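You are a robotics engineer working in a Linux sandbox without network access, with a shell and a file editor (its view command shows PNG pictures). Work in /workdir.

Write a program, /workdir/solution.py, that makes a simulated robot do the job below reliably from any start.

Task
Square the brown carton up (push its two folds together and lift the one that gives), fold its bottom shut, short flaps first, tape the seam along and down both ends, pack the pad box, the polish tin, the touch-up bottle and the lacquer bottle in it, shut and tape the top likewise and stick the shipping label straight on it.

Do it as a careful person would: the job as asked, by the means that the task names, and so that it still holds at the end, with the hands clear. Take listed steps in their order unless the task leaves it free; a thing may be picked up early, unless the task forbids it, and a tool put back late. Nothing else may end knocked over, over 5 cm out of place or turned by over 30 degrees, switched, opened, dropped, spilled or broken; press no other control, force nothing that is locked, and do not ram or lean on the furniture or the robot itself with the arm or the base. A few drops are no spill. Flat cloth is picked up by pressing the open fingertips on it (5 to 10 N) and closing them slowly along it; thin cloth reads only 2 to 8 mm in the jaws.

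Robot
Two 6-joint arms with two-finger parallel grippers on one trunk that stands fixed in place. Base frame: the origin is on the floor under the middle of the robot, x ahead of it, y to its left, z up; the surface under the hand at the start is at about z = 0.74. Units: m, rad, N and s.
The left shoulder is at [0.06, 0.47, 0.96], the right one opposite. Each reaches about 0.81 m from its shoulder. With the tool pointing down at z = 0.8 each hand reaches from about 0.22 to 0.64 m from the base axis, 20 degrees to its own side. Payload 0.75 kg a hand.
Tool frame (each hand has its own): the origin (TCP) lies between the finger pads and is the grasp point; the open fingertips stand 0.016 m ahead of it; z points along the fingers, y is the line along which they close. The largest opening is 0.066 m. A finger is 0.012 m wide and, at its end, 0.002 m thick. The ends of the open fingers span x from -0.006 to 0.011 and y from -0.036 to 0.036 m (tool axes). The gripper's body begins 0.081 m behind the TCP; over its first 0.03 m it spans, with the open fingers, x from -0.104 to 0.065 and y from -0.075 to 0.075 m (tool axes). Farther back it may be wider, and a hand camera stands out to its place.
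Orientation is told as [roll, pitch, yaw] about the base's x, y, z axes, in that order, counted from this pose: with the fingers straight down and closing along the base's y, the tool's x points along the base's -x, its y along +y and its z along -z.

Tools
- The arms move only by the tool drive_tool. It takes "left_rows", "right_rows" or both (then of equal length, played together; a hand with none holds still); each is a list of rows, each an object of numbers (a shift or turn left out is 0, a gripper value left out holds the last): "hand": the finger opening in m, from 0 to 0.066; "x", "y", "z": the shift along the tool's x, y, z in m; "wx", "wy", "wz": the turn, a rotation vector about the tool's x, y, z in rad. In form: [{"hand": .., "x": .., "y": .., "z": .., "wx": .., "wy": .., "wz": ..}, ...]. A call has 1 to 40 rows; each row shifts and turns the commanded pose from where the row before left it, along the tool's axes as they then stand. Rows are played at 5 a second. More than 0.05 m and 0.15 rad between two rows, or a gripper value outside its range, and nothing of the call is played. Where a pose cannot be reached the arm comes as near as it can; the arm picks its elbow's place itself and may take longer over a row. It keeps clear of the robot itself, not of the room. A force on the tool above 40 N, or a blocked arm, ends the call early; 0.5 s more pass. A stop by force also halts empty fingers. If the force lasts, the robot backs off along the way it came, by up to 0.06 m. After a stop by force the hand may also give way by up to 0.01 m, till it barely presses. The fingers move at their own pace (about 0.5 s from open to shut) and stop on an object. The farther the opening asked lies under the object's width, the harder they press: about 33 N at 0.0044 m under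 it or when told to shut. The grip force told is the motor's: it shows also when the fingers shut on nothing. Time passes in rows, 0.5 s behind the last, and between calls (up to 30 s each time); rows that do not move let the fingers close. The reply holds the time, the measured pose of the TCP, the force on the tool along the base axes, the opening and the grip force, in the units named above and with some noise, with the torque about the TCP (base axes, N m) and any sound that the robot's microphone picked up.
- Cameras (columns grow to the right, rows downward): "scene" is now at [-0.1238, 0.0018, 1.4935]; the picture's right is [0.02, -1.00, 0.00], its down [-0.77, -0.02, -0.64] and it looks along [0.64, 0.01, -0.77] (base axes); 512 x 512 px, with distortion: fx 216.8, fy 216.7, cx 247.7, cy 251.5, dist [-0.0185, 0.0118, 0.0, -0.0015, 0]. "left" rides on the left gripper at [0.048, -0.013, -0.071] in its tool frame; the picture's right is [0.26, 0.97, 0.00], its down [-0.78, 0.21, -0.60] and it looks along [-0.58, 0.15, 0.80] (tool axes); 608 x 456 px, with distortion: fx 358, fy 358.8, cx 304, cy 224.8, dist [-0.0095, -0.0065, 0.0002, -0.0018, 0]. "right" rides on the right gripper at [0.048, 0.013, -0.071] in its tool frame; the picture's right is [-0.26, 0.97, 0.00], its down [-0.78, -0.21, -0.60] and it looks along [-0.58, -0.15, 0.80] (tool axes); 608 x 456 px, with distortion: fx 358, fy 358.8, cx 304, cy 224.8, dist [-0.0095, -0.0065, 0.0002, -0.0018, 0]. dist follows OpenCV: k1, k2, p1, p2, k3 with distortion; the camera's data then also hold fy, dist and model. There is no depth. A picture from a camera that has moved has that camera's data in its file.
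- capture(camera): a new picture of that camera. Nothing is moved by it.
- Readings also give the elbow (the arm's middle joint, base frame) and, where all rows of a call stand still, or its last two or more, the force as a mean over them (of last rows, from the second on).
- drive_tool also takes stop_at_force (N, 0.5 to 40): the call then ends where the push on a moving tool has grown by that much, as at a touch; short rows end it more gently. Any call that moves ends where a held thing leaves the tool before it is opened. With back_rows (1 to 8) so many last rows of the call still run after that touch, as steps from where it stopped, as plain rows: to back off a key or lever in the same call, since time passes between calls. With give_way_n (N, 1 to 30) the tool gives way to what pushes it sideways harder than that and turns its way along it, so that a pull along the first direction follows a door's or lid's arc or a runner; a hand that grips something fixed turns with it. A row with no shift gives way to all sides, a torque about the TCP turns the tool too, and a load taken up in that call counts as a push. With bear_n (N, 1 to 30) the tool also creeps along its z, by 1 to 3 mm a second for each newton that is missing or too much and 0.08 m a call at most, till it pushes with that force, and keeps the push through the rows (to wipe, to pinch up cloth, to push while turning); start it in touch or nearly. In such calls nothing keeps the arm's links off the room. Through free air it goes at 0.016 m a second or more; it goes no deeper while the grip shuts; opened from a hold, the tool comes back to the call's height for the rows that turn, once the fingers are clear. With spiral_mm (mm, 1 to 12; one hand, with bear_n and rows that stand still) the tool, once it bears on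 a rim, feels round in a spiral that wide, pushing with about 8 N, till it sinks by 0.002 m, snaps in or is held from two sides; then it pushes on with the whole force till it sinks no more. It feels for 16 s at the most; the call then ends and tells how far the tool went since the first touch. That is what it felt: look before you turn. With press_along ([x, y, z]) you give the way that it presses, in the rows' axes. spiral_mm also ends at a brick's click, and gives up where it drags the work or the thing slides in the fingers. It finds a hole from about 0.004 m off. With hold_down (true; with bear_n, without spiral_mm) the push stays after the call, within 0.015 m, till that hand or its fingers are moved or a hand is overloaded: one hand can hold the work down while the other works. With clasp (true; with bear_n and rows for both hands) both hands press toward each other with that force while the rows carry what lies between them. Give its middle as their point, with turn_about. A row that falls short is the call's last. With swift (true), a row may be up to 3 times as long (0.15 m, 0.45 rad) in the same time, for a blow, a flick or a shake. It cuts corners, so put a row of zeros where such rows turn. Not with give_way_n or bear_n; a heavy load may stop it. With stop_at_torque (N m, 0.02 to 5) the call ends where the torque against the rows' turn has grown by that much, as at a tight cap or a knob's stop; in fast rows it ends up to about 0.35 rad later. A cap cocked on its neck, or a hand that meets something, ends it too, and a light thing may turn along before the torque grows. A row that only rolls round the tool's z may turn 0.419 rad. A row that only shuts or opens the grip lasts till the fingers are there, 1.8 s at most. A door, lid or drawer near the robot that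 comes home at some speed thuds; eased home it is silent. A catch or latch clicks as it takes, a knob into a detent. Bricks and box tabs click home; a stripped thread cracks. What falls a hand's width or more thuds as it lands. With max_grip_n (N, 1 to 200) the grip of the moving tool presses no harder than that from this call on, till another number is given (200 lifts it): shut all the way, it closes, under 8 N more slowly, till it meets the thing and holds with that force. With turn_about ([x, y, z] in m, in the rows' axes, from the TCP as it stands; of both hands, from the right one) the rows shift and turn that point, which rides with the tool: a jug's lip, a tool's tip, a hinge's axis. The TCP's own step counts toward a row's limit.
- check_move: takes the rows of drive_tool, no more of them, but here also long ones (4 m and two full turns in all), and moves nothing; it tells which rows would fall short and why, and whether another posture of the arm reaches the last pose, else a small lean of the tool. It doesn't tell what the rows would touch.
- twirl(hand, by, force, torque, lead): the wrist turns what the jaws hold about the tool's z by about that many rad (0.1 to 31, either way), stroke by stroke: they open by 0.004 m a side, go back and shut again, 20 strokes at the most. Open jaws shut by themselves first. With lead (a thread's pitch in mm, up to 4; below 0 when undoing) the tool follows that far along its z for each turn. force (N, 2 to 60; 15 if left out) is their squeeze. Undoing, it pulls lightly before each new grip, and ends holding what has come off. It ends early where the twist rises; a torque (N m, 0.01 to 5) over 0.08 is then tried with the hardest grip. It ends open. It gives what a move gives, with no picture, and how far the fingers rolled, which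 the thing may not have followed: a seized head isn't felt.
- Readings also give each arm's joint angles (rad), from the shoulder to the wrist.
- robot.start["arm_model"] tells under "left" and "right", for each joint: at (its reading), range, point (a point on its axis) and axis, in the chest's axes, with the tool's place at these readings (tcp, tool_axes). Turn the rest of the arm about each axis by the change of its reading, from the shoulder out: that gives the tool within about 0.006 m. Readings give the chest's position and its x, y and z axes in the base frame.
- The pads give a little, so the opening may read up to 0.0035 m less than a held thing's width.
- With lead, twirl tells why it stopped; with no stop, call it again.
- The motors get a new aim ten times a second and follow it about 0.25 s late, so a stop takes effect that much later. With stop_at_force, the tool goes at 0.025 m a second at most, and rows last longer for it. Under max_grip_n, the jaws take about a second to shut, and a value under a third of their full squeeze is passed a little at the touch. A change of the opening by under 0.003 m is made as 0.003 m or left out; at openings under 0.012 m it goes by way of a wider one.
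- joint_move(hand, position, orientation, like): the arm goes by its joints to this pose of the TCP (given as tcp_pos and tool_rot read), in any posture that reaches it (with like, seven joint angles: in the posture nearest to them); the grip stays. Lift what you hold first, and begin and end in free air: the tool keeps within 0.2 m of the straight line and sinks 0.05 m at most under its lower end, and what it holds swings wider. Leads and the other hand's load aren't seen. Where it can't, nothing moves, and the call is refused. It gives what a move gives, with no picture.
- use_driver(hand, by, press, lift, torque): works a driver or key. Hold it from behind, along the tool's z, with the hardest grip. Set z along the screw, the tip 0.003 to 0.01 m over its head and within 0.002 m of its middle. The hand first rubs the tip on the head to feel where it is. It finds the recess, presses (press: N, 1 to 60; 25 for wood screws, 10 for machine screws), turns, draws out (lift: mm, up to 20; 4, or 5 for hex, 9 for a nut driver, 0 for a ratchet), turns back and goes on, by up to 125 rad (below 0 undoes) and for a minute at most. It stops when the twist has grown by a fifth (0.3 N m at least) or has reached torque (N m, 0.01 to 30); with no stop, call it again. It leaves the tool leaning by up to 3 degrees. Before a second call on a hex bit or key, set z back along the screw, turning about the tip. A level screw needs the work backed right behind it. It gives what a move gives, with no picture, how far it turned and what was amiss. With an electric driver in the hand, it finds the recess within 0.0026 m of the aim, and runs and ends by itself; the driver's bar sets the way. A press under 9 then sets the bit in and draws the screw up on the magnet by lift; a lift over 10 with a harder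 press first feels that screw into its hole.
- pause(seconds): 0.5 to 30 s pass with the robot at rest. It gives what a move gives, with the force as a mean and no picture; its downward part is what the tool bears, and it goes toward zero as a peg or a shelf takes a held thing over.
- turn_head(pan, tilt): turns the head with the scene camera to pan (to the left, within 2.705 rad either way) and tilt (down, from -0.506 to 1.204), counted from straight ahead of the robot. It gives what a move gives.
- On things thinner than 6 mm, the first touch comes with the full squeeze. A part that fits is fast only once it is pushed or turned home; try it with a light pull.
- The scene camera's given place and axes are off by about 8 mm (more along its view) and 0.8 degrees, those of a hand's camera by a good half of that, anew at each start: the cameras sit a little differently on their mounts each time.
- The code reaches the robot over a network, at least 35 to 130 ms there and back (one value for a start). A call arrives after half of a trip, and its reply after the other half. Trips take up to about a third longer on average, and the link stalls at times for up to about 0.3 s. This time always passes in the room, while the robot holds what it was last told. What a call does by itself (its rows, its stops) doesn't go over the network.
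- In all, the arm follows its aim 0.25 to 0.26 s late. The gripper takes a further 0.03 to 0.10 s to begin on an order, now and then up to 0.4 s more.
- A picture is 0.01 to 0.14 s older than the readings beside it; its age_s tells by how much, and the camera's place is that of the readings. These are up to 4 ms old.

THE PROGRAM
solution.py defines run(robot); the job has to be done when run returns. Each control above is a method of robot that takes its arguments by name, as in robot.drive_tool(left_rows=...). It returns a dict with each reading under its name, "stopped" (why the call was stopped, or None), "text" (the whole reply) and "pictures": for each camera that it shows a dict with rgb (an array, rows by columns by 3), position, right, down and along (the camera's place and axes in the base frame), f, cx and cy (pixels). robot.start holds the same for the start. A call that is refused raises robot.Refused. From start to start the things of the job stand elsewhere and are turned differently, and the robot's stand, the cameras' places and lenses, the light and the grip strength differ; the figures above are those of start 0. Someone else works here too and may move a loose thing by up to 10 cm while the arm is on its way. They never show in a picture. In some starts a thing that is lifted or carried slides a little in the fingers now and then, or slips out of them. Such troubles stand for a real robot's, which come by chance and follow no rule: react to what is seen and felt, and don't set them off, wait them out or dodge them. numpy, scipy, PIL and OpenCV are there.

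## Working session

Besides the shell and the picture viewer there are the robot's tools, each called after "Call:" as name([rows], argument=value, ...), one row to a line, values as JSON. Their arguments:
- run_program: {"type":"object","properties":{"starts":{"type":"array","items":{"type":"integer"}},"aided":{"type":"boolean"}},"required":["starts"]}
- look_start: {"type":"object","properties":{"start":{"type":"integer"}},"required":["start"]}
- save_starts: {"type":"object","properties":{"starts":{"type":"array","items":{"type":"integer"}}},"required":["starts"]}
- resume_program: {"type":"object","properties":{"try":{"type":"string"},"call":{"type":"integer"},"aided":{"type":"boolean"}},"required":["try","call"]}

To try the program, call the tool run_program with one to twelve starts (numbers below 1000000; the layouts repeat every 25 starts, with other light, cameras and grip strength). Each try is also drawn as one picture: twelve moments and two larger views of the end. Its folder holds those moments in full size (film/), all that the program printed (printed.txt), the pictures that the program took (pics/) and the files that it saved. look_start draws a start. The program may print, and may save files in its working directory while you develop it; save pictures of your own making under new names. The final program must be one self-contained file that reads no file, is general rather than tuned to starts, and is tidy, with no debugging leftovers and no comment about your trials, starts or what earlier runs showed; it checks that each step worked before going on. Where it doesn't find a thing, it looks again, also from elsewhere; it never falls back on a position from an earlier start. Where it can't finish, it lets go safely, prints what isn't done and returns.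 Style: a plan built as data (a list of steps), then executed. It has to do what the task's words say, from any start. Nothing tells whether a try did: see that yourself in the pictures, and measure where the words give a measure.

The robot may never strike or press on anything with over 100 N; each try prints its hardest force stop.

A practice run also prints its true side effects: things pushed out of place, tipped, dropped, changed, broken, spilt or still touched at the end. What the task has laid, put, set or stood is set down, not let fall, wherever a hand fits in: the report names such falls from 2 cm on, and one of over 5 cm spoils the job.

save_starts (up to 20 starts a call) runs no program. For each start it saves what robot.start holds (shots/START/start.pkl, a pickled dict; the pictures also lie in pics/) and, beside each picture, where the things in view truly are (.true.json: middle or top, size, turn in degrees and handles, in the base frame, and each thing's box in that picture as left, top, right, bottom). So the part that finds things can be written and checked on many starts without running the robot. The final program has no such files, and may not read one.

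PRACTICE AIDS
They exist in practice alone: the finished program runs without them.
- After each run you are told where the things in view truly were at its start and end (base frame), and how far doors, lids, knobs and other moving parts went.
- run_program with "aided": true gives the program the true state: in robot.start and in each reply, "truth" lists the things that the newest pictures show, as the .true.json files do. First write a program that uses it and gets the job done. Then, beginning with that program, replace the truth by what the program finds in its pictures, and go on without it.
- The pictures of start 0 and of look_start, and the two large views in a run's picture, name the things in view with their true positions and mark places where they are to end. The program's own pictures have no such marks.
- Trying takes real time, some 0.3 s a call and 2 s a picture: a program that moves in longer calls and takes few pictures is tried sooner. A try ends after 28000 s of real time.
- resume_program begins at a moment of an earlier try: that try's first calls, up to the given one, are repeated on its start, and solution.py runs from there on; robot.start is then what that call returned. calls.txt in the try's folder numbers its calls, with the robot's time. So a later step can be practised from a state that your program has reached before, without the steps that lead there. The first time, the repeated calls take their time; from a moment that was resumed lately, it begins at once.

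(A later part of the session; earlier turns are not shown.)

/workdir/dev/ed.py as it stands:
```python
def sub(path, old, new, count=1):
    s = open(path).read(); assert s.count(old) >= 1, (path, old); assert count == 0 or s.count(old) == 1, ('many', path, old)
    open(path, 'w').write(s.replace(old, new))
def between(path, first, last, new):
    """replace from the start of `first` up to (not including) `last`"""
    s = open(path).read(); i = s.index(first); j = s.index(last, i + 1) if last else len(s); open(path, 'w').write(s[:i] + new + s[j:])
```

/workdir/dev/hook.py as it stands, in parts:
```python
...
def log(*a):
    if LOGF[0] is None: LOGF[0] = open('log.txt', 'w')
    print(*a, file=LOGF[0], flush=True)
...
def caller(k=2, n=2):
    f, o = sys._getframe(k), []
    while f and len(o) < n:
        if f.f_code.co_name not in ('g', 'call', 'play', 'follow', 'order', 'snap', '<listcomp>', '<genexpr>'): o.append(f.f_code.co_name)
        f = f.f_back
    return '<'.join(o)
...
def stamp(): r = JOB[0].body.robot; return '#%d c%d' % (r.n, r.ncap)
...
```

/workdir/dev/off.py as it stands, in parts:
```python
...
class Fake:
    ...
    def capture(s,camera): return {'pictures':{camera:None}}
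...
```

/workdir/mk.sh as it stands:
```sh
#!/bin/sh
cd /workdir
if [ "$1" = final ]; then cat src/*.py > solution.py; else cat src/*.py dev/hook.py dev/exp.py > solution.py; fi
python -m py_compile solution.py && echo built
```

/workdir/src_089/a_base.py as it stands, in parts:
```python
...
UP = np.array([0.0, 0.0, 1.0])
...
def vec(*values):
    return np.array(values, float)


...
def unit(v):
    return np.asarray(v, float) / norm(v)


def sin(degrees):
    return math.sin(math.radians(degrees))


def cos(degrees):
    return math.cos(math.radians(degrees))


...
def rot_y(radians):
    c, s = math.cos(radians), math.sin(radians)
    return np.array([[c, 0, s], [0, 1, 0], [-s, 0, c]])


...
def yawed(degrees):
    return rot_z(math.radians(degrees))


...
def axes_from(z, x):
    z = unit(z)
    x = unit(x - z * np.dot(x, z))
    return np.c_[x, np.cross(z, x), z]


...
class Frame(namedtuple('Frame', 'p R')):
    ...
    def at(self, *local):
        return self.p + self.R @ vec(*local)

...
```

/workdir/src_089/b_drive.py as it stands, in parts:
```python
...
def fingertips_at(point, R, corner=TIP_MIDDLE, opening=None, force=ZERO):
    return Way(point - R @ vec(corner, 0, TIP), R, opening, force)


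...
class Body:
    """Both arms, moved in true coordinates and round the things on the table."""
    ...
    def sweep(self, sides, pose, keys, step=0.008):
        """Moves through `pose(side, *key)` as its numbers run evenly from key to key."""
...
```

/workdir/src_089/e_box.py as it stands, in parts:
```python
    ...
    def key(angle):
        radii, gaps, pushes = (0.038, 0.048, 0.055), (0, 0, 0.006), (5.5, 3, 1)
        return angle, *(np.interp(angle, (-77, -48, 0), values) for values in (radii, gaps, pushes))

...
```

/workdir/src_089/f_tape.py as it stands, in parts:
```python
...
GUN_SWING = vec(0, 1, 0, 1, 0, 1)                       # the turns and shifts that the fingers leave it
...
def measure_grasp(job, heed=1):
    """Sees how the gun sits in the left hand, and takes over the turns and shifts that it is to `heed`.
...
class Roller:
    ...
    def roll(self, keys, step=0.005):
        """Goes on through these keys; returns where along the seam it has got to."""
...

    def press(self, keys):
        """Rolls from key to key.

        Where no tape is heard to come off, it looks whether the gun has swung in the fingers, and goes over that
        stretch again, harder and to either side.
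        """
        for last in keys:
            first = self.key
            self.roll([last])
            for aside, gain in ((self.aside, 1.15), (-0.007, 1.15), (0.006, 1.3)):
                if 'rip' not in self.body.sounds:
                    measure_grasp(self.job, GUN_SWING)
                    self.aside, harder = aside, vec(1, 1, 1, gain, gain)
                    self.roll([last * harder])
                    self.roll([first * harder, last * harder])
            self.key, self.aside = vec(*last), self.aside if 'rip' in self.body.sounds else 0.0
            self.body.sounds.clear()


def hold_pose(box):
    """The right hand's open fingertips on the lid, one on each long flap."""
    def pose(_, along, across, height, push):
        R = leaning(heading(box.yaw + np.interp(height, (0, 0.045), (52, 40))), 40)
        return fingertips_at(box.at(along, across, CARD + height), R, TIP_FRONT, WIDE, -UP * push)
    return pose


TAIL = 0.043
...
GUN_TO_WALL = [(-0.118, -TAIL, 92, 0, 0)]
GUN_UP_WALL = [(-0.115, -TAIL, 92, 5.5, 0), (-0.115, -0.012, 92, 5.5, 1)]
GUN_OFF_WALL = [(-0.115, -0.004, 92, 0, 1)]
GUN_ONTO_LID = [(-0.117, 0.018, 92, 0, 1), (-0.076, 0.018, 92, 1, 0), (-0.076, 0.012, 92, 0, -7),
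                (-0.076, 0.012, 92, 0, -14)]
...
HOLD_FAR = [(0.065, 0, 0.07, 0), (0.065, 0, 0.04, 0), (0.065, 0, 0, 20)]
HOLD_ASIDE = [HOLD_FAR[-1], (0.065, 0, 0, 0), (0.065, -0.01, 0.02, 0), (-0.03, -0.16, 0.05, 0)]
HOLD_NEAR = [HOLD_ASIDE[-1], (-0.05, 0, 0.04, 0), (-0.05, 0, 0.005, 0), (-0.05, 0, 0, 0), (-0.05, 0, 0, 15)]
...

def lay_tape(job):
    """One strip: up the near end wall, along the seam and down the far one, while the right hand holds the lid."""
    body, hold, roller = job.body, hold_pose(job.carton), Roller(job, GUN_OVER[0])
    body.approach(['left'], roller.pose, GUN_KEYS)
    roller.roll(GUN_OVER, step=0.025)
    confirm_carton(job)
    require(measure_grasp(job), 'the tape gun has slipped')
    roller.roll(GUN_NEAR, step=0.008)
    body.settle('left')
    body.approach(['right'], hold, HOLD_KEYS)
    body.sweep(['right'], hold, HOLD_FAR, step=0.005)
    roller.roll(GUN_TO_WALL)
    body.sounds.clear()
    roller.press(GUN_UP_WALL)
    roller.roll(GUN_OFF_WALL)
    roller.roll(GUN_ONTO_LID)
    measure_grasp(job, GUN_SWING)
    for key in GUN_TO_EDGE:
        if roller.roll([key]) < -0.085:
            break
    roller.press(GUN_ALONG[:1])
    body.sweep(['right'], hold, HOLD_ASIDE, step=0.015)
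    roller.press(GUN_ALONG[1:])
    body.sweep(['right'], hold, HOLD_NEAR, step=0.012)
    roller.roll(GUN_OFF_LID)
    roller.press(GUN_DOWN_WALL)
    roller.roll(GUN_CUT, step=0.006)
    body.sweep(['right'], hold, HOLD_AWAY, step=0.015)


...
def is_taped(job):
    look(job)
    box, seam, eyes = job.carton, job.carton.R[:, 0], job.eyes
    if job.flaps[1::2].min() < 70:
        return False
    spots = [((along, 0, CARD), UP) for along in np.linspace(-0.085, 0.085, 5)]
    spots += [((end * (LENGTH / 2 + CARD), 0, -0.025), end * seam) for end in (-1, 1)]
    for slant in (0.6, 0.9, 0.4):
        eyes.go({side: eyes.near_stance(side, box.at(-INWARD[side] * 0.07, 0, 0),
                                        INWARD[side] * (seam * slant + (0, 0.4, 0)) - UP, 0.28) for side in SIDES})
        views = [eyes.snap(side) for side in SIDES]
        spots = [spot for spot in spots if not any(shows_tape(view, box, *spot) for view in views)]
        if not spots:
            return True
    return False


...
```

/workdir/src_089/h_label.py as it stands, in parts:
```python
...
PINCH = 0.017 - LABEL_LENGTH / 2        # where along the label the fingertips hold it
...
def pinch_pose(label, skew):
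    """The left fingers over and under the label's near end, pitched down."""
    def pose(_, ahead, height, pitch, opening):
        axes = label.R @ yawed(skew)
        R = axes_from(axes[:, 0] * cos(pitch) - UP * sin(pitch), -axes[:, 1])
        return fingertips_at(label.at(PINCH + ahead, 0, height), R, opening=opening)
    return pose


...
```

```bash
cd /workdir && cat > /tmp/e.py <<'EOF'
exec(open('dev/ed.py').read())
between('src/f_tape.py', "    def press(self, keys):", "def hold_pose(box):", '''    def realign(self, aside):
        """Eases the roller off the card, where it can move sideways, and sees whether the gun has swung."""
        push = self.key[3:]
        self.roll([np.r_[self.key[:2] - 0.004 * unit(push), self.key[2], 0, 0]])
        measure_grasp(self.job, GUN_SWING)
        self.aside = aside
        self.roll([self.key])

    def press(self, keys):
        """Rolls from key to key; a stretch where no tape is heard to come off is done again, harder and aside."""
        for last in keys:
            first = self.key
            self.roll([last])
            for aside, gain in ((None, 1.15), (0.0, 1.15), (-0.007, 1.2), (0.007, 1.25)):
                if 'rip' not in self.body.sounds:
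                    if aside is not None:
                        self.realign(aside)
                    harder = vec(1, 1, 1, gain, gain)
                    self.roll([last * harder])
                    self.roll([first * harder, last * harder])
            self.key, self.aside = vec(*last), self.aside if 'rip' in self.body.sounds else 0.0
            self.body.sounds.clear()


''')
sub('src/f_tape.py', "GUN_UP_WALL = [(-0.115, -TAIL, 92, 5.5, 0), (-0.115, -0.012, 92, 5.5, 1)]", "GUN_UP_WALL = [(-0.115, -TAIL, 92, 6.1, 0), (-0.115, -0.012, 92, 6.1, 1)]")
sub('src/f_tape.py', '''    roller.roll(GUN_ONTO_LID)
    measure_grasp(job, GUN_SWING)
''', '''    roller.roll(GUN_ONTO_LID[:1])
    measure_grasp(job, GUN_SWING)
    roller.roll(GUN_ONTO_LID[1:])
''')
sub('src/f_tape.py', '''HOLD_ASIDE = [HOLD_FAR[-1],''', '''HOLD_SHUT = [*HOLD_FAR[:2], (0.065, 0, 0, 0), HOLD_FAR[-1]]     # flaps that a first strip holds do not push back
HOLD_ASIDE = [HOLD_FAR[-1],''')
sub('src/f_tape.py', "    body.sweep(['right'], hold, HOLD_FAR, step=0.005)", "    body.sweep(['right'], hold, HOLD_SHUT if is_shut(job) else HOLD_FAR, step=0.005)")
sub('src/f_tape.py', '''def lay_tape(job):''', '''def is_shut(job):
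    return job.flaps[1::2].min() > 70


def lay_tape(job):''')
sub('src/f_tape.py', "    if job.flaps[1::2].min() < 70:\n", "    if not is_shut(job):\n")
sub('src/h_label.py', '''    """The left fingers over and under the label's near end, pitched down."""
    def pose(_, ahead, height, pitch, opening):
        axes = label.R @ yawed(skew)
        R = axes_from(axes[:, 0] * cos(pitch) - UP * sin(pitch), -axes[:, 1])
        return fingertips_at(label.at(PINCH + ahead, 0, height), R, opening=opening)
''', '''    """The left fingers over and under the label's near end; pitched about its short side, so as not to twist it."""
    def pose(_, ahead, height, pitch, opening):
        axes = label.R @ rot_y(math.radians(pitch)) @ yawed(skew)
        return fingertips_at(label.at(PINCH + ahead, 0, height), axes_from(axes[:, 0], -axes[:, 1]), opening=opening)
''')
EOF
python3 /tmp/e.py; cat src/e_box.py; sed -n '/## tape the top/,/## stick/p' runs/089_start55/log.txt | grep -n 'rip\|FAIL\|LOOK\|snap' | cut -c1-150 | tail -32
```

```text
# ---------------------------------------------------------------- the standing carton
# Its frame lies in the middle of its upper rim, with x along the seam.

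BOTTOM_SITE = Site(level(0.345, 0.015, TABLE, 41), (0.15, 0, 0.12, 0.04), 0.015)        # to fold and tape its bottom
TURNING_SITE = Site(level(0.36, -0.04, TABLE, 90), (0.245, -0.05, 0.03, 0.068), 0.08)   # to turn it over
TOP_SITE = Site(level(0.35, 0.003, TABLE, 42), (0.16, 0, 0.075, 0.045), 0.04)           # to pack, fold and tape its top
LABEL_SITE = Site(level(0.37, -0.07, TABLE, 90), (0.14, -0.1, 0.075, 0.1), 0.08)        # to label it
CLASP = 5                               # the force that it is lifted with
SLIGHT_FLARE, WIDE_FLARE = -28, -45     # the long flaps' angles that let a hand in to the short flaps, and to the floor


def note_standing(job):
    flare = max(0, *(-FLAP * sin(angle) for angle in job.flaps[1::2]))
    top = max(CARD, *(FLAP * cos(angle) for angle in job.flaps))
    x, y = LENGTH / 2 + CARD, WIDTH / 2 + CARD + flare
    job.body.things['carton'] = [block(job.carton, (-x, x), (-y, y), (TABLE - job.carton.p[2], top))]


def look_at_standing(job):
    def shape_for(opened, *flaps):
        return carton_shape(opened, flaps, job.lower)

    stages = ((0, 0), (0, -45), (90, -45), (90, 0), (90, 45), (90, 90))
    guesses = [(job.opened, *job.flaps)] + [(90, *stage, *stage) for stage in stages]
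    job.opened, *flaps = look_at_carton(job, shape_for, guesses, (6, 15, 20, 15, 20))
    job.flaps = vec(*flaps)
    note_standing(job)


def look(job):
    (look_at_standing if job.stands else look_at_lying)(job)


def cage_pose(leans, play):
    """The open fingers either side of one of two opposite corners."""
    def pose(side, x, y, z, yaw, lift, gap):
        box, sign = level(x, y, z, yaw), -INWARD[side]
        on_end = box.at(sign * (LENGTH / 2 + CARD + play), sign * (WIDTH / 2 + CARD - 0.028), lift - 0.0185)
        on_side = box.at(sign * (LENGTH / 2 + CARD - 0.046), sign * (WIDTH / 2 + CARD + 0.0025), lift - 0.0185)
        inward, opening = np.cross(UP, unit(on_side - on_end)), norm(on_side - on_end)
        return fingertips_at((on_end + on_side) / 2 - inward * gap, leaning(inward, leans[side]), TIP_BACK, opening)
    return pose


def cage_lean(arm, keys):
    """The lean with which an arm goes best through these keys: with a bent wrist, and clear of the deck."""
    def merit(lean):
        track, least = arm.best_track(ways_through(arm.side, cage_pose({arm.side: lean}, 0), keys))
        if not track:
            return -math.inf
        gaps = [gaps_to_blocks(arm.balls(q), FIXTURES[1:2])[0] for q in track[::4]]
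        return min(least, 0.15) + 15 * min(*gaps, 0.005) + 0.5 * min(*(abs(q[4]) for q in track), STRAIGHT)
    return max((35, 30, 40, 25, 45, 20), key=merit)


def slide_box(job, site, distance, angle):
    """Slides and turns the standing carton to a place, caged between the hands by two corners."""
    goal = place_at(job, site)
    for _ in range(3):
        start = job.carton
        if is_near(start, goal, distance, angle):
            return
        here, beyond = (*start.p, start.yaw), np.clip(goal.yaw - start.yaw, -4, 3.5)        # it lags in the cage
        there = (*goal.p[:2], start.p[2], goal.yaw + beyond)
        after = (*there[:3], goal.yaw)
        keys = [(*here, 0.03, 0.05), (*here, 0, 0.02), (*here, 0, 0), (*there, 0, 0),
                (*after, 0, 0), (*after, 0, 0.02), (*after, 0.03, 0.05)]
        play = 0 if job.lower else 0.0025       # with both ends open it must not be squeezed
        pose = cage_pose({side: cage_lean(arm, keys) for side, arm in job.body.arms.items()}, play)
        approach_carton(job, pose, keys)
        job.body.sweep(SIDES, pose, keys, step=0.009)
        job.carton = level(*after)
        note_standing(job)
        look_at_standing(job)
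    require(is_near(job.carton, goal, 2 * distance, 2 * angle), 'the carton does not come along')


def clasp_way(side, x, y, z, yaw, roll, gap, force):
    """The open fingertips flat on one end wall; at roll 0 the hand's bulky side is up."""
    axis = heading(yaw)
    inward, across = INWARD[side] * axis, turn_about(axis, roll) @ -UP
    tilt = np.interp(roll, (5, 185), (8, -8))
    R = axes_from(inward * cos(tilt) + across * sin(tilt), across)
    point = vec(x, y, z) - inward * (LENGTH / 2 + CARD + gap + 0.006 * abs(sin(tilt)))
    return fingertips_at(point, R, opening=WIDE, force=inward * force)


def clasping_keys(place, height):
    """From beside the carton till it hangs between the hands; `place` is their middle, its yaw and their roll."""
    x, y, z, yaw, roll = place
    return [(x, y, z + 0.03, yaw, roll, 0.035, 0), (*place, 0.013, 0), (*place, 0.004, 0), (*place, 0, 0),
            (*place, 0, CLASP / 2), (*place, 0, CLASP), (x, y, height, yaw, roll, 0, CLASP)]


def roll_box(job, start, end, height):
    """Clasps the carton by its end walls, lifts it and rolls it over."""
    lift, lower = clasping_keys(start, height), clasping_keys(end, height)[::-1]
    approach_carton(job, clasp_way, lift, lower)
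    job.body.sweep(SIDES, clasp_way, lift)
    job.body.sweep(SIDES, clasp_way, [lift[-1], lower[0]], step=0.011)


def set_box_down(job, end, height):
    """Lowers the clasped carton. Where it has slid or rolled between the fingers, the hands make up for that."""
    def slipped(across, up, angle, back=0.0):
        hands = axis * Frame(ZERO, turn_about((1, 0, 0), back))
        return placed(hands * Frame(vec(0, across, up), turn_about((1, 0, 0), angle)), shape)

    def rolling(back):
        return [(x, y, height, yaw, roll + angle, 0, CLASP) for angle in (0, back)]

    def can_roll(back):
        keys = rolling(1.1 * back) + clasping_keys((x, y, z, yaw, roll + 1.1 * back), height)[::-1]
        return all(arm.trace(ways_through(side, clasp_way, keys), arm.q) for side, arm in job.body.arms.items())

    x, y, z, yaw, roll = end
    axis, views = level(x, y, height, yaw), [job.eyes.snap(camera) for camera in ('scene', *SIDES)]
    shape = placed(level(x, y, z, yaw).inverse * job.carton, carton_shape(job.opened, job.flaps, job.lower))
    slip = max((fit(views, lambda v: (slipped(*v), frames_of(views)), (0, 0, angle), (0.01, 0.01, 10),
                    (0.025, 0.015, 0.008, 0.004)) for angle in (0, -20, 20)), key=lambda result: result.support)
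    if slip.support > 0.55 and norm(slip.values * (1, 1, 0.001)) > 0.01:
        back = next(filter(can_roll, np.linspace(-slip.values[2], 0, 6)), 0)
        job.body.sweep(SIDES, clasp_way, rolling(back))
        end = x, y, height + TABLE + 0.001 - corners_of(slipped(*slip.values, back))[:, 2].min(), yaw, roll + back
    note_standing(job)
    job.body.sweep(SIDES, clasp_way, clasping_keys(end, height)[::-1], step=0.007)


def turn_box_over(job):
    """Rolls the carton from its top flaps onto its taped bottom."""
    slide_box(job, TURNING_SITE, 0.015, 6)
    x, y, _ = place_at(job, TURNING_SITE).p
    end = x, y, 0.8115, 90, 5
    roll_box(job, (*job.carton.p[:2], 0.843, job.carton.yaw, 185), end, 0.882)
    job.carton = level(x, y, TABLE + HEIGHT + 0.0015, 90)
    job.opened, job.flaps, job.lower = 180 - job.opened, vec(0, 0, 0, 0), 90
    set_box_down(job, end, 0.882)


def is_turned(job):
    look(job)
    return job.lower == 90


def flap_way(hinge, out, R, opening, angle, radius, gap, push, face=1):
    """The fingertips on a flap that is folded in by `angle`: on its outer face (1) or its inner (-1)."""
    along = UP * cos(angle) - out * sin(angle)
    normal = face * (out * cos(angle) + UP * sin(angle))
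    point = hinge + along * radius + normal * (CARD * (face > 0) + gap + 0.006 * abs(normal @ R[:, 0]))
    return fingertips_at(point, R, opening=opening, force=-normal * push)


def short_flap_pose(box, across):
    """A hand `across` the flap grips it with its outer finger's pad; one along the flap fits into the carton."""
    def pose(side, angle, radius, gap, push):
        out, opening = -INWARD[side] * box.R[:, 0], 0.03 * across
        R = leaning(out, -np.interp(angle, (70, 110), (20, 12)) - 15 * across) @ yawed(90 * across)
        way = flap_way(box.p + out * LENGTH / 2 - UP * CARD, out, R, opening, angle, radius, gap, push)
        return way._replace(p=way.p - np.sign(R[:, 1] @ out) * R[:, 1] * opening / 2)
    return pose


def long_flap_pose(box, face=1):
    def pose(side, angle, radius, gap, push):
        out = -INWARD[side] * box.R[:, 1]
        lean = np.interp(angle, (-50, 0, 25), (8, 20, 45)) if face > 0 else np.interp(angle, (-75, -45), (25, 38))
        return flap_way(box.p + out * WIDTH / 2, out, leaning(-out, lean), WIDE, angle, radius, gap, push, face)
    return pose


def bend_flaps(job, pose, near, bend, seconds, away):
    """Both hands come near a pair of flaps, bend them, hold them so and leave them."""
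    body = job.body
    bend, away = near[-1:] + bend, bend[-1:] + away
    approach_carton(job, pose, near, bend, away)
    body.sweep(SIDES, pose, near)
    body.settle(*SIDES)
    body.sweep(SIDES, pose, bend, step=0.004)
    body.wait(seconds)
    body.sweep(SIDES, pose, away, step=0.006)


def flare_long_flaps(job, site, flare):
    """Bends both long flaps outward, so that they spring back to about `flare` and a hand fits between them.

    The sides of the slanted fingers wedge the flaps' edges apart, which keeps the light carton in the middle.
    """
    def key(angle):
        radii, gaps, pushes = (0.038, 0.048, 0.055), (0, 0, 0.006), (5.5, 3, 1)
        return angle, *(np.interp(angle, (-77, -48, 0), values) for values in (radii, gaps, pushes))

    slide_box(job, site, *((0.015, 6) if job.flaps[1::2].min() < -15 else (0.008, 3.5)))
    start = max(job.flaps[1::2].max(), 0)
    bend_flaps(job, long_flap_pose(job.carton, face=-1), near=[(start, 0.1, 0.02, 0), (start, 0.055, 0.02, 0)],
               bend=[(start, 0.055, 0.008, 0), *map(key, np.linspace(-15, 1.7 * flare, 5))], seconds=6,
               away=[(flare, 0.048, 0, 0), (flare + 15, 0.055, 0.015, 0), (flare + 15, 0.09, 0.025, 0)])
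    job.flaps[1::2] = flare
    note_standing(job)


def are_long_flaps_out(job, flare):
    look(job)
    return job.flaps[1::2].max() < 0.6 * flare


def fold_short_flaps(job, site):
    """Folds both short flaps down, then far in, and holds them so that they spring back to about level.

    The first push is made with the pads, as the open carton would buckle between slippery fingers.
    """
    slide_box(job, site, 0.015, 6)
    if job.flaps[::2].min() < 25:
        bend_flaps(job, short_flap_pose(job.carton, across=True), near=[(0, 0.09, 0.02, 0), (0, 0.06, 0.008, 0)],
                   bend=[(5, 0.06, 0, 0), (45, 0.058, 0, 2), (90, 0.055, 0, 3)], seconds=5,
                   away=[(60, 0.056, 0, 0), (30, 0.058, 0.004, 0), (20, 0.07, 0.025, 0)])
        job.flaps[::2] = 48
        look(job)
    start = np.clip(job.flaps[::2].min(), 0, 70)
    bend_flaps(job, short_flap_pose(job.carton, across=False), near=[(start, 0.06, 0.04, 0), (start, 0.053, 0.01, 0)],
               bend=[(start, 0.053, 0, 0), (90, 0.05, 0, 2.5), (149, 0.047, 0, 6)], seconds=30,
               away=[(120, 0.047, 0.002, 1), (80, 0.047, 0.004, 0), (60, 0.047, 0.02, 0), (30, 0.06, 0.04, 0)])
    job.flaps[::2] = 90


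def are_short_flaps_down(job):
    look(job)
    return job.flaps[::2].min() > 70


def fold_long_flaps(job, site):
    """Folds both long flaps down; they spring back half way.

    While they lean outward, upright fingers push their edges: a push on their faces would lift the carton.
    """
    if job.attempt and job.flaps[1::2].max() < 25:      # the short flaps may be in their way
        for action in (partial(flare_long_flaps, flare=SLIGHT_FLARE), fold_short_flaps):
            action(job, site)
            look(job)
    slide_box(job, site, 0.015, 6)
    start = job.flaps[1::2].min()
    near = ([(start, 0.095, 0.02, 0), (start - 15, 0.075, 0.01, 0), (start + 10, 0.045, 0, 2)] if start < 0
            else [(start, 0.06, 0.04, 0), (start, 0.045, 0.012, 0), (start, 0.045, 0, 0)])
    bend = [key for key in ((-35, 0.045, 0, 2), (0, 0.043, 0, 5), (30, 0.045, 0, 7), (90, 0.045, 0, 7))
            if key[0] > near[2][0]]
    bend_flaps(job, long_flap_pose(job.carton), near[:2], near[2:] + bend, seconds=8,
               away=[(45, 0.045, 0, 0), (30, 0.045, 0, 0), (30, 0.06, 0.03, 0)])
    job.flaps[1::2] = 50


def are_long_flaps_down(job):
    look(job)
    return job.flaps[1::2].min() > 35


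15:   > #779 heard: rip | sweep<roll
17:   > #780 heard: rip | sweep<roll
21:   > #784 heard: rip | sweep<roll
47:   FAIL #814 c211 the roller has slipped off the lid @ tape_seam>lay_tape>press>roll
49:   > #821 heard: snap | travel<put_gun_back
51:   LOOK #831 c214 (354 -3 842) y44.5 [ 91 101  80  84  92] | true ft=90 kt=90 lt=90 lw=88 rt=90 mid(351 -1 792) c(402 -51 792) y-135 t90
53:   FAIL check #843 c220
101:   FAIL #923 c236 the roller has slipped off the lid @ tape_seam>lay_tape>press>roll
104:   LOOK #940 c239 (364 -4 842) y49.9 [ 91 102  91  83  92] | true ft=90 kt=90 lt=90 lw=88 rt=90 mid(360 -1 792) c(417 -47 792) y-130 t90
105:   FAIL check #952 c245
110:   LOOK #963 c251 (351 2 842) y43.3 [ 91 103  91  84  92] | true fb=90 ft=90 kt=90 lt=90 lw=88 rt=90 mid(348 4 792) c(398 -47 792) y-137 t90
123:   > #1000 heard: rip | sweep<roll
125:   > #1001 heard: rip | sweep<roll
128:   > #1003 heard: rip | sweep<roll
132:   > #1007 heard: rip | sweep<roll
134:   > #1008 heard: rip | sweep<roll
137:   > #1010 heard: rip | sweep<roll
139:   > #1011 heard: rip, rip | sweep<roll
141:   > #1012 heard: rip | sweep<roll
143:   > #1013 heard: rip | sweep<roll
145:   > #1014 heard: rip, rip | sweep<roll
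147:   > #1015 heard: rip | sweep<roll
150:   > #1017 heard: rip | sweep<roll
152:   > #1018 heard: rip | sweep<roll
154:   > #1019 heard: rip | sweep<roll
156:   > #1020 heard: snap | sweep<roll
160:   LOOK #1034 c261 (357 2 842) y46.4 [ 91 100  85  84  86] | true ft=90 kt=90 lt=90 lw=88 rt=90 mid(354 4 792) c(407 -44 792) y-134 t90
```

```bash
cd /workdir && cat dev/sim.py | head -120; cat dev/sum.sh; sed -n '/## stick/,$p' runs/089_start68/log.txt | cut -c1-200
```

```text
# offline logic test: fake kinematic robot, vision replaced by the truth; reports failures and least gaps per step
import glob,sys,pickle,time,traceback
for f in sorted(glob.glob('/workdir/src/*.py')): exec(compile(open(f).read(),f,'exec'))
exec(open('/workdir/dev/lay.py').read().split("if __name__")[0])
s_=open('/workdir/dev/off.py').read(); exec(s_[s_.index('class Fake'):])
np.set_printoptions(suppress=True,linewidth=200,precision=3)
LEAF=pickle.load(open('/workdir/dev/leaf.pkl','rb'))
def simulate(n):
    seed,n=n,n%25; o=lay(n); F=Fake(startof(n)); job=Job(F); b=job.body; out=[]
    if seed>=25:
        rnd=np.random.default_rng(seed); E=np.load('/workdir/dev/errs.npy'); k=2*rnd.integers(len(E)//2)
        for i,a in enumerate(b.arms.values()): a.errors=E[k+i]
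    T={g.name:level(*o[g.name]['centre'][:2],TABLE,o[g.name]['yaw']) for g in GOODS}
    x=o.get('red tape gun',dict(centre=[.474,.363,.769],yaw=9)); T[GUN.name]=level(*x['centre'],x['yaw'])*level(.1415,-.0505,0,0)
    x=o['shipping label']; T['label']=level(*x['centre'],x['yaw']+90)
    yaw=o['brown carton inside']['yaw']+90; p=vec(*o['brown carton back wall']['centre'])+heading(yaw+90)*.14; T['carton']=level(p[0],p[1],TABLE,yaw)
    G=globals(); G.update(ORIG)
    class V: frame=None
    Eyes.snap=lambda s,c:V(); Eyes.calibrate=lambda s,v,sh,f:(f,.9)
    G['hunt']=lambda job,th,v,**k:[T[th.name]]; G['shows_tape']=lambda *a:True
    G['measure']=lambda th,v,g,*a:T[th.name] if norm(T[th.name].p-g.p)<.03 else g
    def lac(job,shape_for,gs,sp): watch(job,job.carton.place(corners_of(shape_for(*gs[0])).mean(0))); return vec(*gs[0])
    G['look_at_carton']=lac
    G['fit']=lambda v,m,g,*a:Fit(vec(*g),.9,100,0)
    def sg(job,side,frame,h,**k): T[job.held[side][0].name]=frame; ORIG['set_good'](job,side,frame,h,**k); F.held[side]=0
    G['set_good']=sg
    def pg(job,good,side,hold): F.held[side]=good.spans[0][1][1]*2; ORIG['pick_good'](job,good,side,hold)
    G['pick_good']=pg
    def ca(job,good,side,hold,goal): info.append('%s:%s%d'%(good.name[:3],side[0],np.degrees(np.arccos(-hold.R[2,2])))); ORIG['carry'](job,good,side,hold,goal)
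    G['carry']=ca
    def tg(job): F.held['left']=.02; ORIG['take_gun'](job); F.held['left']=0
    G['take_gun']=tg
    def pp(job,l): r=ORIG['plan_pinch'](job,l); info.append('pinch%d/%d'%r); return r
    G['plan_pinch']=pp
    class S(list):
        def __contains__(s,x): return True
    b.sounds=S(); worst={}; info=[]
    leaf=block(level(*LEAF[n][0],LEAF[n][1])*Frame(ZERO,turn_about((0,1,0),27)),(0,.01),(-.21,.21),(0,.297)) if n not in (5,6,13) else block(Frame(vec(.7,0,.74),turn_about((0,1,0),27)),(0,.01),(-.3,.3),(0,.297))
    play=Body.play
    def spy(tracks,**k):
        L=max(map(len,tracks.values())); fn=sys._getframe(2).f_code.co_name
        for i in range(0,L,2):
            balls={s:b.arms[s].balls(*((tracks[s][min(i,len(tracks[s])-1)][:2]) if s in tracks else ())) for s in SIDES}
            names=['deck','foot','foot','post','leaf']+[k for k,bs in b.things.items() if k not in('carton','backdrop','unknown') for _ in bs]; blocks=FIXTURES[1:]+[leaf]+[x for k,bs in b.things.items() if k not in('carton','backdrop','unknown') for x in bs]
            for s in tracks:
                for nm,g in list(zip(names,gaps_to_blocks(balls[s],blocks)))+[('arm',gap_between(*balls.values()))]:
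                    if nm=='foot' or (nm=='label' and b.arms[s].load.balls.size==4) or (nm in (x.name for x in GOODS) and fn in('pick_good','set_good','carry')) or (nm==GUN.name and fn in('take_gun','put_gun_back','glide')) or (nm=='label' and fn=='peel_label'): continue
                    key=(cur[0],s[0],nm[:6])
                    if VERB and g<LIM: print(key,fn,i,L,round(g*1e3),b.arms[s].posture(tracks[s][min(i,len(tracks[s])-1)][0]).tool.p)
                    if g<worst.get(key,LIM): worst[key]=g
        play(b,tracks,**k)
    b.play=spy; cur=['']; t0=time.time()
    for i,st in enumerate(PLAN):
        cur[0]='%d%s'%(i,getattr(st.action,'func',st.action).__name__[:10])
        try: st.action(job); require(st.check(job),'check')
        except Failure as f:
            out.append('FAIL %s: %s @%s'%(cur[0],f,'>'.join('%s:%d'%(x.name,x.lineno) for x in traceback.extract_tb(sys.exc_info()[2])[1:-1]))); break
    return '%2d t=%d cpu=%d %s %s | %s'%(seed,F.t,time.time()-t0,' '.join(info),' '.join(out),' '.join('%s/%s/%s=%d'%(*k,v*1e3) for k,v in worst.items() if not (k[2]=='arm' and v>.0015 or k[0].startswith('18') and k[2]=='label')))
_req=require
def require(c,t): _req(c or 'roller' in t,t)
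LIM=.004; import os; VERB=os.environ.get('VERB')
ORIG={k:globals()[k] for k in('set_good','pick_good','carry','take_gun','plan_pinch')}
if __name__=='__main__':
    from multiprocessing import Pool
    with Pool(2,maxtasksperchild=1) as p:
        for r in p.imap(simulate,[int(a) for a in sys.argv[1:]] or range(25)): print(r,flush=True)
#!/bin/sh
# failures and moves of a run, by start
for d in /workdir/runs/$1_start*; do echo "== ${d##*/}: $(tail -1 $d/printed.txt | cut -c1-150) $(grep '^##' $d/log.txt | tail -1)"; awk '/^##/{s=$0} /FAIL|MOVED/{if(s){print s;s=""}; print}' $d/log.txt | cut -c1-${2:-200}; done
## stick the label on #816 c214 t=1565
   fit #821 c217 confirm_carton sup 0.82 seen 543 [0.    0.001 0.043]
   #823 c217 slide_box 0.37,-0.145,0.842,90,0.03,0.05 fb=90 ft=90 kb=90 kt=90 lt=91 lw=90 rt=91 mid(359 -142 792) c(431 -141 792) y-89 t90 | miss (0 -2 2) (0 0 1) op (55 55) 
   fit #828 c220 attempt sup 0.88 seen 556 [ 0.     0.001  0.941 90.032 96.749 86.728 83.156 86.887]
   LOOK #828 c220 (365 -145 842) y90.9 [90 97 87 83 87] | true ft=90 kt=90 lb=89 lt=91 lw=90 rb=89 rt=91 mid(359 -142 792) c(431 -141 792) y-89 t90
   meas #835 c222 inspect<locate label sup 0.84 seen 177 (521 104 815) y39 err (7 -3 1) y-0.3 tilt 0
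   #837 c222 peel_label -0.03,0,25,0.03 ft=90 kt=90 lt=91 lw=90 rb=89 rt=91 mid(359 -142 792) c(431 -141 792) y-89 t90 | miss (-1 -2 0) (1 0 2) op (30 66) 
   #841 c222 peel_label 0,0,25,0.03 ft=90 kt=90 lt=91 lw=90 rb=89 rt=91 mid(359 -142 792) c(431 -141 792) y-89 t90 | miss (1 0 2) (2 0 3) op (30 66) 
   MOVED #841-842 shipping_label [0.514, 0.107, 0.815] -50.0 -> [0.515, 0.108, 0.822] -50.0 tilt 1 grip<peel_label<stick_label
   #844 c222 peel_label 0,0.13,25,0 ft=90 kt=90 lt=91 lw=90 rb=89 rt=91 mid(359 -142 792) c(431 -141 792) y-89 t90 | miss (0 3 2) (2 0 3) op (0 66) 
   fit #849 c223 confirm_carton sup 0.82 seen 188 [ 0.002  0.003 -0.023]
   fit #853 c225 measure_label sup 0.72 seen 105 [-0.003  0.001  0.736 23.127]
   #854 c225 lay_label 0.018,0.06,35,0 ft=90 kt=90 lt=91 lw=90 rt=91 mid(359 -142 792) c(431 -141 792) y-89 t90 | miss (0 -2 7) (-1 -1 1) op (0 66) 
   #858 c225 lay_label 0.001,0.008,35,0 ft=90 kt=90 lt=90 lw=90 rt=90 mid(359 -142 792) c(431 -141 792) y-89 t90 | miss (0 -1 4) (-1 -1 2) op (0 66) 
   #860 c225 lay_label 0.035,0,8 ft=90 kt=90 lt=90 lw=90 rt=90 mid(360 -142 792) c(431 -141 792) y-89 t90 | miss (0 0 4) (0 2 2) op (0 40) 
   #862 c225 lay_label -0.06,0.05,35,0.008 ft=90 kt=90 lt=90 lw=90 rt=90 mid(359 -142 792) c(431 -141 792) y-89 t90 | miss (-2 0 1) (0 1 0) op (8 40) 
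   #866 c225 lay_label -0.04,0.05,0 ft=90 kt=90 lt=90 lw=90 rt=90 mid(360 -142 792) c(431 -141 792) y-89 t90 | miss (-1 1 -1) (-2 0 1) op (8 40) 
   fit #872 c228 attempt sup 0.91 seen 548 [  0.     -0.     -0.085  90.124 107.628 100.599  82.995  74.068]
   LOOK #872 c228 (365 -145 842) y90.9 [ 90 108 101  83  74] | true ft=90 kt=90 lb=89 lt=90 lw=90 rb=89 rt=90 mid(360 -142 792) c(431 -141 792) y-89 t90
   meas #877 c231 is_labelled<action label sup 1.00 seen 155 (383 -147 845) y-94 err (6 -4 1) y0.6 tilt 0
## put the tape gun back #877 c231 t=1692
## take the hands away #877 c231 t=1692
## end #878 c231 t=1696
```

```bash
cd /workdir && export OMP_NUM_THREADS=1 OPENBLAS_NUM_THREADS=1; sed -n '/## tape the top/,/## stick/p' runs/089_start55/log.txt | sed -n '118,135p' | sed 's/ft=.*t90 |/|/' | cut -c1-170; python3 dev/sim.py 18 5 1 | cut -c1-250; cat > dev/exp.py <<'EOF'
TRIES = 5
RESUME = (89, 68, 816)
_pp = plan_pinch
def plan_pinch(job, label):
    r = _pp(job, label); log('   pinch', r); return r
_sw = Body.sweep
def _s(self, *a, **k):
    _sw(self, *a, **k)
    if 'label' in caller(2, 1):
        for c in ('scene', 'right'): self.robot.capture(camera=c)
        x = self.robot.T.get('shipping_label'); log('      label', stamp(), x and (x['centre'], x['yaw'], x['tilt']))
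Body.sweep = _s
EOF
./mk.sh
```

```text
   fit #992 c257 measure_grasp sup 0.83 seen 143 [-0.001 -0.007 -0.002 -0.001 -0.001 -0.001]
   #993 c257 roll -0.13,-0.043,92,0,0 fb=90 | miss (0 0 -6) (-2 -2 1) op (22 66) ROLLER (-125 -3 -46) pitch 92 roll -1 yaw 0 | mine (-127 1 -48)
   MOVED #997-998 pad_box [0.375, 0.033, 0.761] -138.0 -> [0.379, 0.034, 0.761] -135.0 tilt 0 sweep<lay_tape<tape_seam
   #998 c257 lay_tape 0.065,0,0,20 fb=90 | miss (0 1 -1) (-1 -5 0) op (22 66) ROLLER (-131 10 -42) pitch 91 roll -1 yaw 2 | mine (-130 3 -44)
   #999 c257 roll -0.118,-0.043,92,0,0 fb=90 | miss (1 -1 2) (-1 -5 0) op (22 66) ROLLER (-123 4 -40) pitch 90 roll -1 yaw 2 | mine (-119 -2 -42)
   > #1000 heard: rip | sweep<roll
   #1000 c257 roll -0.115,-0.043,92,5.5,0 fb=90 | miss (8 3 2) (-1 -5 0) op (22 66) ROLLER (-117 3 -41) pitch 89 roll -1 yaw 2 | mine (-106 -4 -41)
   > #1001 heard: rip | sweep<roll
   #1001 c257 roll -0.115,-0.012,92,5.5,1 fb=90 | miss (12 6 0) (-1 -4 0) op (22 66) ROLLER (-116 6 -15) pitch 87 roll -1 yaw 2 | mine (-100 1 -14)
   #1002 c257 roll -0.115,-0.004,92,0,1 fb=90 | miss (4 3 8) (-1 -4 0) op (22 66) ROLLER (-118 5 4) pitch 90 roll -2 yaw 1 | mine (-111 -3 4)
   > #1003 heard: rip | sweep<roll
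   #1003 c257 roll -0.076,0.012,92,0,-14 fb=90 | miss (3 4 0) (-1 -4 0) op (22 66) ROLLER (-78 8 11) pitch 90 roll -1 yaw 1 | mine (-74 2 11)
   fit #1005 c258 measure_grasp sup 0.82 seen 130 [ 0.002 -0.011 -0.001 -0.001  0.    -0.001]
   #1006 c258 roll -0.081,0.012,92,0,-14 fb=90 | miss (3 5 -3) (-1 -4 0) op (22 66) ROLLER (-78 9 12) pitch 92 roll 0 yaw 2 | mine (-78 1 9)
   > #1007 heard: rip | sweep<roll
   #1007 c258 roll -0.088,0.012,92,0,-14 fb=90 | miss (4 5 -4) (-1 -4 0) op (22 66) ROLLER (-83 7 11) pitch 93 roll 0 yaw 3 | mine (-86 0 8)
   > #1008 heard: rip | sweep<roll
   #1008 c258 roll -0.066,0.012,87,0,-14 fb=90 | miss (-6 1 -3) (-1 -4 0) op (22 66) ROLLER (-75 11 11) pitch 88 roll 0 yaw 3 | mine (-81 4 9)
18 t=1386 cpu=17 pad:r0 tou:r9 lac:r9 pol:r9 pinch25/-12  | 
 5 t=1436 cpu=18 lac:r9 pol:r9 pad:r39 tou:l9 tou:r9 pinch25/0  | 
 1 t=1412 cpu=16 pol:r9 tou:r9 lac:r9 pad:r54 pinch25/0  | 
built
```

Call:
resume_program(try="089_start68", call=816, aided=true)

```text
start 68: the program ran to its end; ended at 1697 s after 78 calls; force stops 0; side effects: none; picture: runs/090_start68/film.png
truly, at the start (base frame, m): brown carton middle [0.302, 0.035, 0.742], turned -77.0 degrees; pad box middle [0.356, -0.309, 0.754], turned -85.0 degrees; brown carton inside top [0.258, 0.024, 0.813], turned -77.0 degrees; polish tin middle [0.537, -0.149, 0.753], turned 80.0 degrees; touch-up bottle middle [0.459, -0.228, 0.777], turned 57.0 degrees; lacquer bottle middle [0.53, -0.315, 0.777], turned 167.0 degrees; shipping label middle [0.514, 0.107, 0.815], turned -50.0 degrees; brown carton left top flap middle [0.375, 0.083, 0.748], turned to 0.0 degrees (shut 90.0, open 0.0); brown carton left wall middle [0.295, 0.064, 0.748], turned to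 2.0 degrees (shut 90.0, open 0.0); brown carton front top flap middle [0.386, 0.054, 0.742], turned to 0.0 degrees (shut 90.0, open 0.0); brown carton left bottom flap middle [0.214, 0.045, 0.748], turned to 0.0 degrees (shut 90.0, open 0.0); brown carton back wall middle [0.333, -0.102, 0.751], turned to 178.0 degrees (shut 90.0, open 0.0); brown carton back top flap middle [0.417, -0.082, 0.751], turned to 0.0 degrees (shut 90.0, open 0.0); brown carton back bottom flap middle [0.249, -0.121, 0.751], turned to 0.0 degrees (shut 90.0, open 0.0); label feeder middle [0.543, 0.131, 0.777], turned -50.0 degrees; red tape gun middle [0.456, 0.33, 0.769], turned 7.0 degrees
truly, at the end (base frame, m): brown carton middle [0.431, -0.141, 0.792], turned -89.0 degrees; shipping label middle [0.382, -0.136, 0.845], turned -178.0 degrees; brown carton right top flap middle [0.36, -0.208, 0.839], turned to 90.7 degrees (shut 90.0, open 0.0); brown carton right wall middle [0.361, -0.244, 0.792], turned to 90.0 degrees (shut 90.0, open 0.0); brown carton back top flap middle [0.323, -0.143, 0.843], turned to 90.4 degrees (shut 90.0, open 0.0); red tape gun middle [0.465, 0.331, 0.769], turned 7.0 degrees; brown carton front top flap middle [0.395, -0.142, 0.843], turned to 90.4 degrees (shut 90.0, open 0.0); brown carton back wall middle [0.287, -0.143, 0.792], turned to 90.0 degrees (shut 90.0, open 0.0); brown carton left top flap middle [0.358, -0.076, 0.839], turned to 90.7 degrees (shut 90.0, open 0.0)
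truly, parts that move: brown carton left top flap turns from 90 (shut) to 0 (open) degrees: 0 at the start, 0 to 148.9 on the way, 90.7 at the end; brown carton left wall turns from 90 (shut) to 0 (open) degrees: 2 at the start, 2 to 135 on the way, 90 at the end; brown carton front top flap turns from 90 (shut) to 0 (open) degrees: 0 at the start, -80.8 to 90.4 on the way, 90.4 at the end; brown carton left bottom flap turns from 90 (shut) to 0 (open) degrees: 0 at the start, 0 to 149.2 on the way, 89.7 at the end; brown carton back wall turns from 90 (shut) to 0 (open) degrees: 178 at the start, 45 to 178 on the way, 90 at the end; brown carton back top flap turns from 90 (shut) to 0 (open) degrees: 0 at the start, -81.3 to 90.4 on the way, 90.4 at the end; brown carton back bottom flap turns from 90 (shut) to 0 (open) degrees: 0 at the start, -56.6 to 90.4 on the way, 90 at the end; light switch rocker turns from -7 (shut) to 7 (open) degrees: 7 at the start, 7 to 7 on the way, 7 at the end
done
```

```bash
cd /workdir && grep -v 'LOOK' runs/090_start68/log.txt | sed 's/f[bt]=.*t90 |/|/' | cut -c1-170; cat > dev/exp.py <<'EOF'
TRIES = 5
RESUME = (89, 55, 742)
EOF
./mk.sh
```

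```text
resumed (89, 68, 816)
## stick the label on #816 c0 t=1565
   fit #821 c3 confirm_carton sup 0.82 seen 543 [0.    0.001 0.043]
   #823 c3 _s 0.37,-0.145,0.842,90,0.03,0.05 | miss (0 -1 2) (-1 0 1) op (55 55) 
   fit #828 c6 attempt sup 0.88 seen 552 [-0.     0.001  1.124 90.058 96.749 86.442 82.982 86.625]
   meas #835 c8 inspect<locate label sup 0.87 seen 176 (521 104 815) y39 err (7 -3 1) y-0.3 tilt 0
   pinch (32, -12)
   #837 c8 _s -0.03,0,32,0.03 | miss (-1 -2 2) (1 0 2) op (30 66) 
      label #839 c10 ([0.514, 0.107, 0.815], -50.0, 0)
   #843 c10 _s 0,0,32,0.03 | miss (2 0 2) (1 0 3) op (30 66) 
      label #845 c12 ([0.514, 0.107, 0.815], -50.0, 0)
   MOVED #845-846 shipping_label [0.514, 0.107, 0.815] -50.0 -> [0.516, 0.108, 0.823] -50.0 tilt 0 grip<peel_label<stick_label
   #848 c12 _s 0,0.13,32,0 | miss (2 3 2) (2 0 3) op (0 66) 
      label #850 c14 ([0.509, 0.106, 0.932], -50.0, 39)
   fit #855 c15 confirm_carton sup 0.86 seen 188 [ 0.002  0.003 -0.08 ]
   fit #859 c17 measure_label sup 0.91 seen 95 [-0.002  0.002  0.188 34.312]
   #860 c17 _s 0.018,0.06,42,0 | miss (-1 -1 3) (-1 0 1) op (0 66) 
      label #862 c19 ([0.378, -0.151, 0.89], -179.0, 48)
   #866 c19 _s 0.001,0.008,42,0 | miss (4 -1 13) (-1 0 2) op (0 66) 
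      label #868 c21 ([0.383, -0.143, 0.863], -179.0, 22)
   #870 c21 _s 0.035,0,8 | miss (3 -1 12) (0 1 0) op (0 40) 
      label #872 c23 ([0.383, -0.142, 0.863], -179.0, 29)
   #874 c23 _s -0.06,0.05,42,0.008 | miss (1 -1 7) (0 2 0) op (8 40) 
      label #876 c25 ([0.383, -0.136, 0.847], -178.0, 5)
   #880 c25 _s -0.04,0.05,0 | miss (0 2 -1) (-1 -1 1) op (8 40) 
      label #882 c27 ([0.382, -0.136, 0.845], -178.0, 0)
   fit #888 c30 attempt sup 0.88 seen 537 [ 0.     0.    -0.03  90.042 96.749 86.705 82.513 86.938]
   meas #893 c33 is_labelled<action label sup 1.00 seen 154 (388 -140 845) y-88 err (6 -4 1) y-0.0 tilt 0
## put the tape gun back #893 c33 t=1693
## take the hands away #893 c33 t=1693
## end #894 c33 t=1696
built
```

Call:
resume_program(try="089_start55", call=742, aided=true)

```text
start 55: the program ran to its end; ended at 1704 s after 138 calls; force stops 0; side effects: none; picture: runs/091_start55/film.png
truly, at the start (base frame, m): brown carton middle [0.362, 0.088, 0.742], turned -111.0 degrees; pad box middle [0.567, 0.01, 0.754], turned -117.0 degrees; brown carton inside top [0.32, 0.104, 0.813], turned -111.0 degrees; polish tin middle [0.484, -0.112, 0.753], turned -166.0 degrees; touch-up bottle middle [0.558, 0.118, 0.777], turned 62.0 degrees; lacquer bottle middle [0.498, -0.198, 0.777], turned -92.0 degrees; shipping label middle [0.544, 0.239, 0.815], turned -92.0 degrees; brown carton back wall middle [0.312, -0.042, 0.751], turned to 178.0 degrees (shut 90.0, open 0.0); brown carton back top flap middle [0.393, -0.073, 0.751], turned to 0.0 degrees (shut 90.0, open 0.0); brown carton back bottom flap middle [0.231, -0.011, 0.751], turned to 0.0 degrees (shut 90.0, open 0.0); brown carton left bottom flap middle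 [0.296, 0.146, 0.748], turned to 0.0 degrees (shut 90.0, open 0.0); brown carton front top flap middle [0.443, 0.057, 0.742], turned to 0.0 degrees (shut 90.0, open 0.0); brown carton front bottom flap middle [0.281, 0.119, 0.742], turned to 0.0 degrees (shut 90.0, open 0.0); brown carton left wall middle [0.373, 0.116, 0.748], turned to 2.0 degrees (shut 90.0, open 0.0); brown carton left top flap middle [0.45, 0.087, 0.748], turned to 0.0 degrees (shut 90.0, open 0.0); red tape gun middle [0.407, 0.384, 0.769], turned 2.0 degrees
truly, at the end (base frame, m): brown carton middle [0.433, -0.068, 0.792], turned -91.0 degrees; shipping label middle [0.383, -0.069, 0.845], turned 179.0 degrees; red tape gun middle [0.413, 0.384, 0.769], turned 1.0 degrees; brown carton right top flap middle [0.359, -0.134, 0.839], turned to 90.1 degrees (shut 90.0, open 0.0); brown carton right wall middle [0.359, -0.17, 0.792], turned to 88.8 degrees (shut 90.0, open 0.0); brown carton back top flap middle [0.325, -0.069, 0.843], turned to 90.3 degrees (shut 90.0, open 0.0); brown carton front top flap middle [0.397, -0.068, 0.843], turned to 90.3 degrees (shut 90.0, open 0.0); brown carton back wall middle [0.289, -0.068, 0.792], turned to 91.2 degrees (shut 90.0, open 0.0); label feeder middle [0.582, 0.237, 0.777], turned -92.0 degrees
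truly, parts that move: brown carton back wall turns from 90 (shut) to 0 (open) degrees: 178 at the start, 45 to 178 on the way, 91.2 at the end; brown carton back top flap turns from 90 (shut) to 0 (open) degrees: 0 at the start, -86.5 to 90.3 on the way, 90.3 at the end; brown carton back bottom flap turns from 90 (shut) to 0 (open) degrees: 0 at the start, -49.6 to 90.4 on the way, 90 at the end; brown carton left bottom flap turns from 90 (shut) to 0 (open) degrees: 0 at the start, 0 to 149 on the way, 89.7 at the end; brown carton front top flap turns from 90 (shut) to 0 (open) degrees: 0 at the start, -82.1 to 90.4 on the way, 90.3 at the end; brown carton front bottom flap turns from 90 (shut) to 0 (open) degrees: 0 at the start, -47.7 to 90.3 on the way, 90 at the end; brown carton left wall turns from 90 (shut) to 0 (open) degrees: 2 at the start, 2 to 135 on the way, 88.8 at the end; brown carton left top flap turns from 90 (shut) to 0 (open) degrees: 0 at the start, 0 to 148.4 on the way, 90 at the end
done
```

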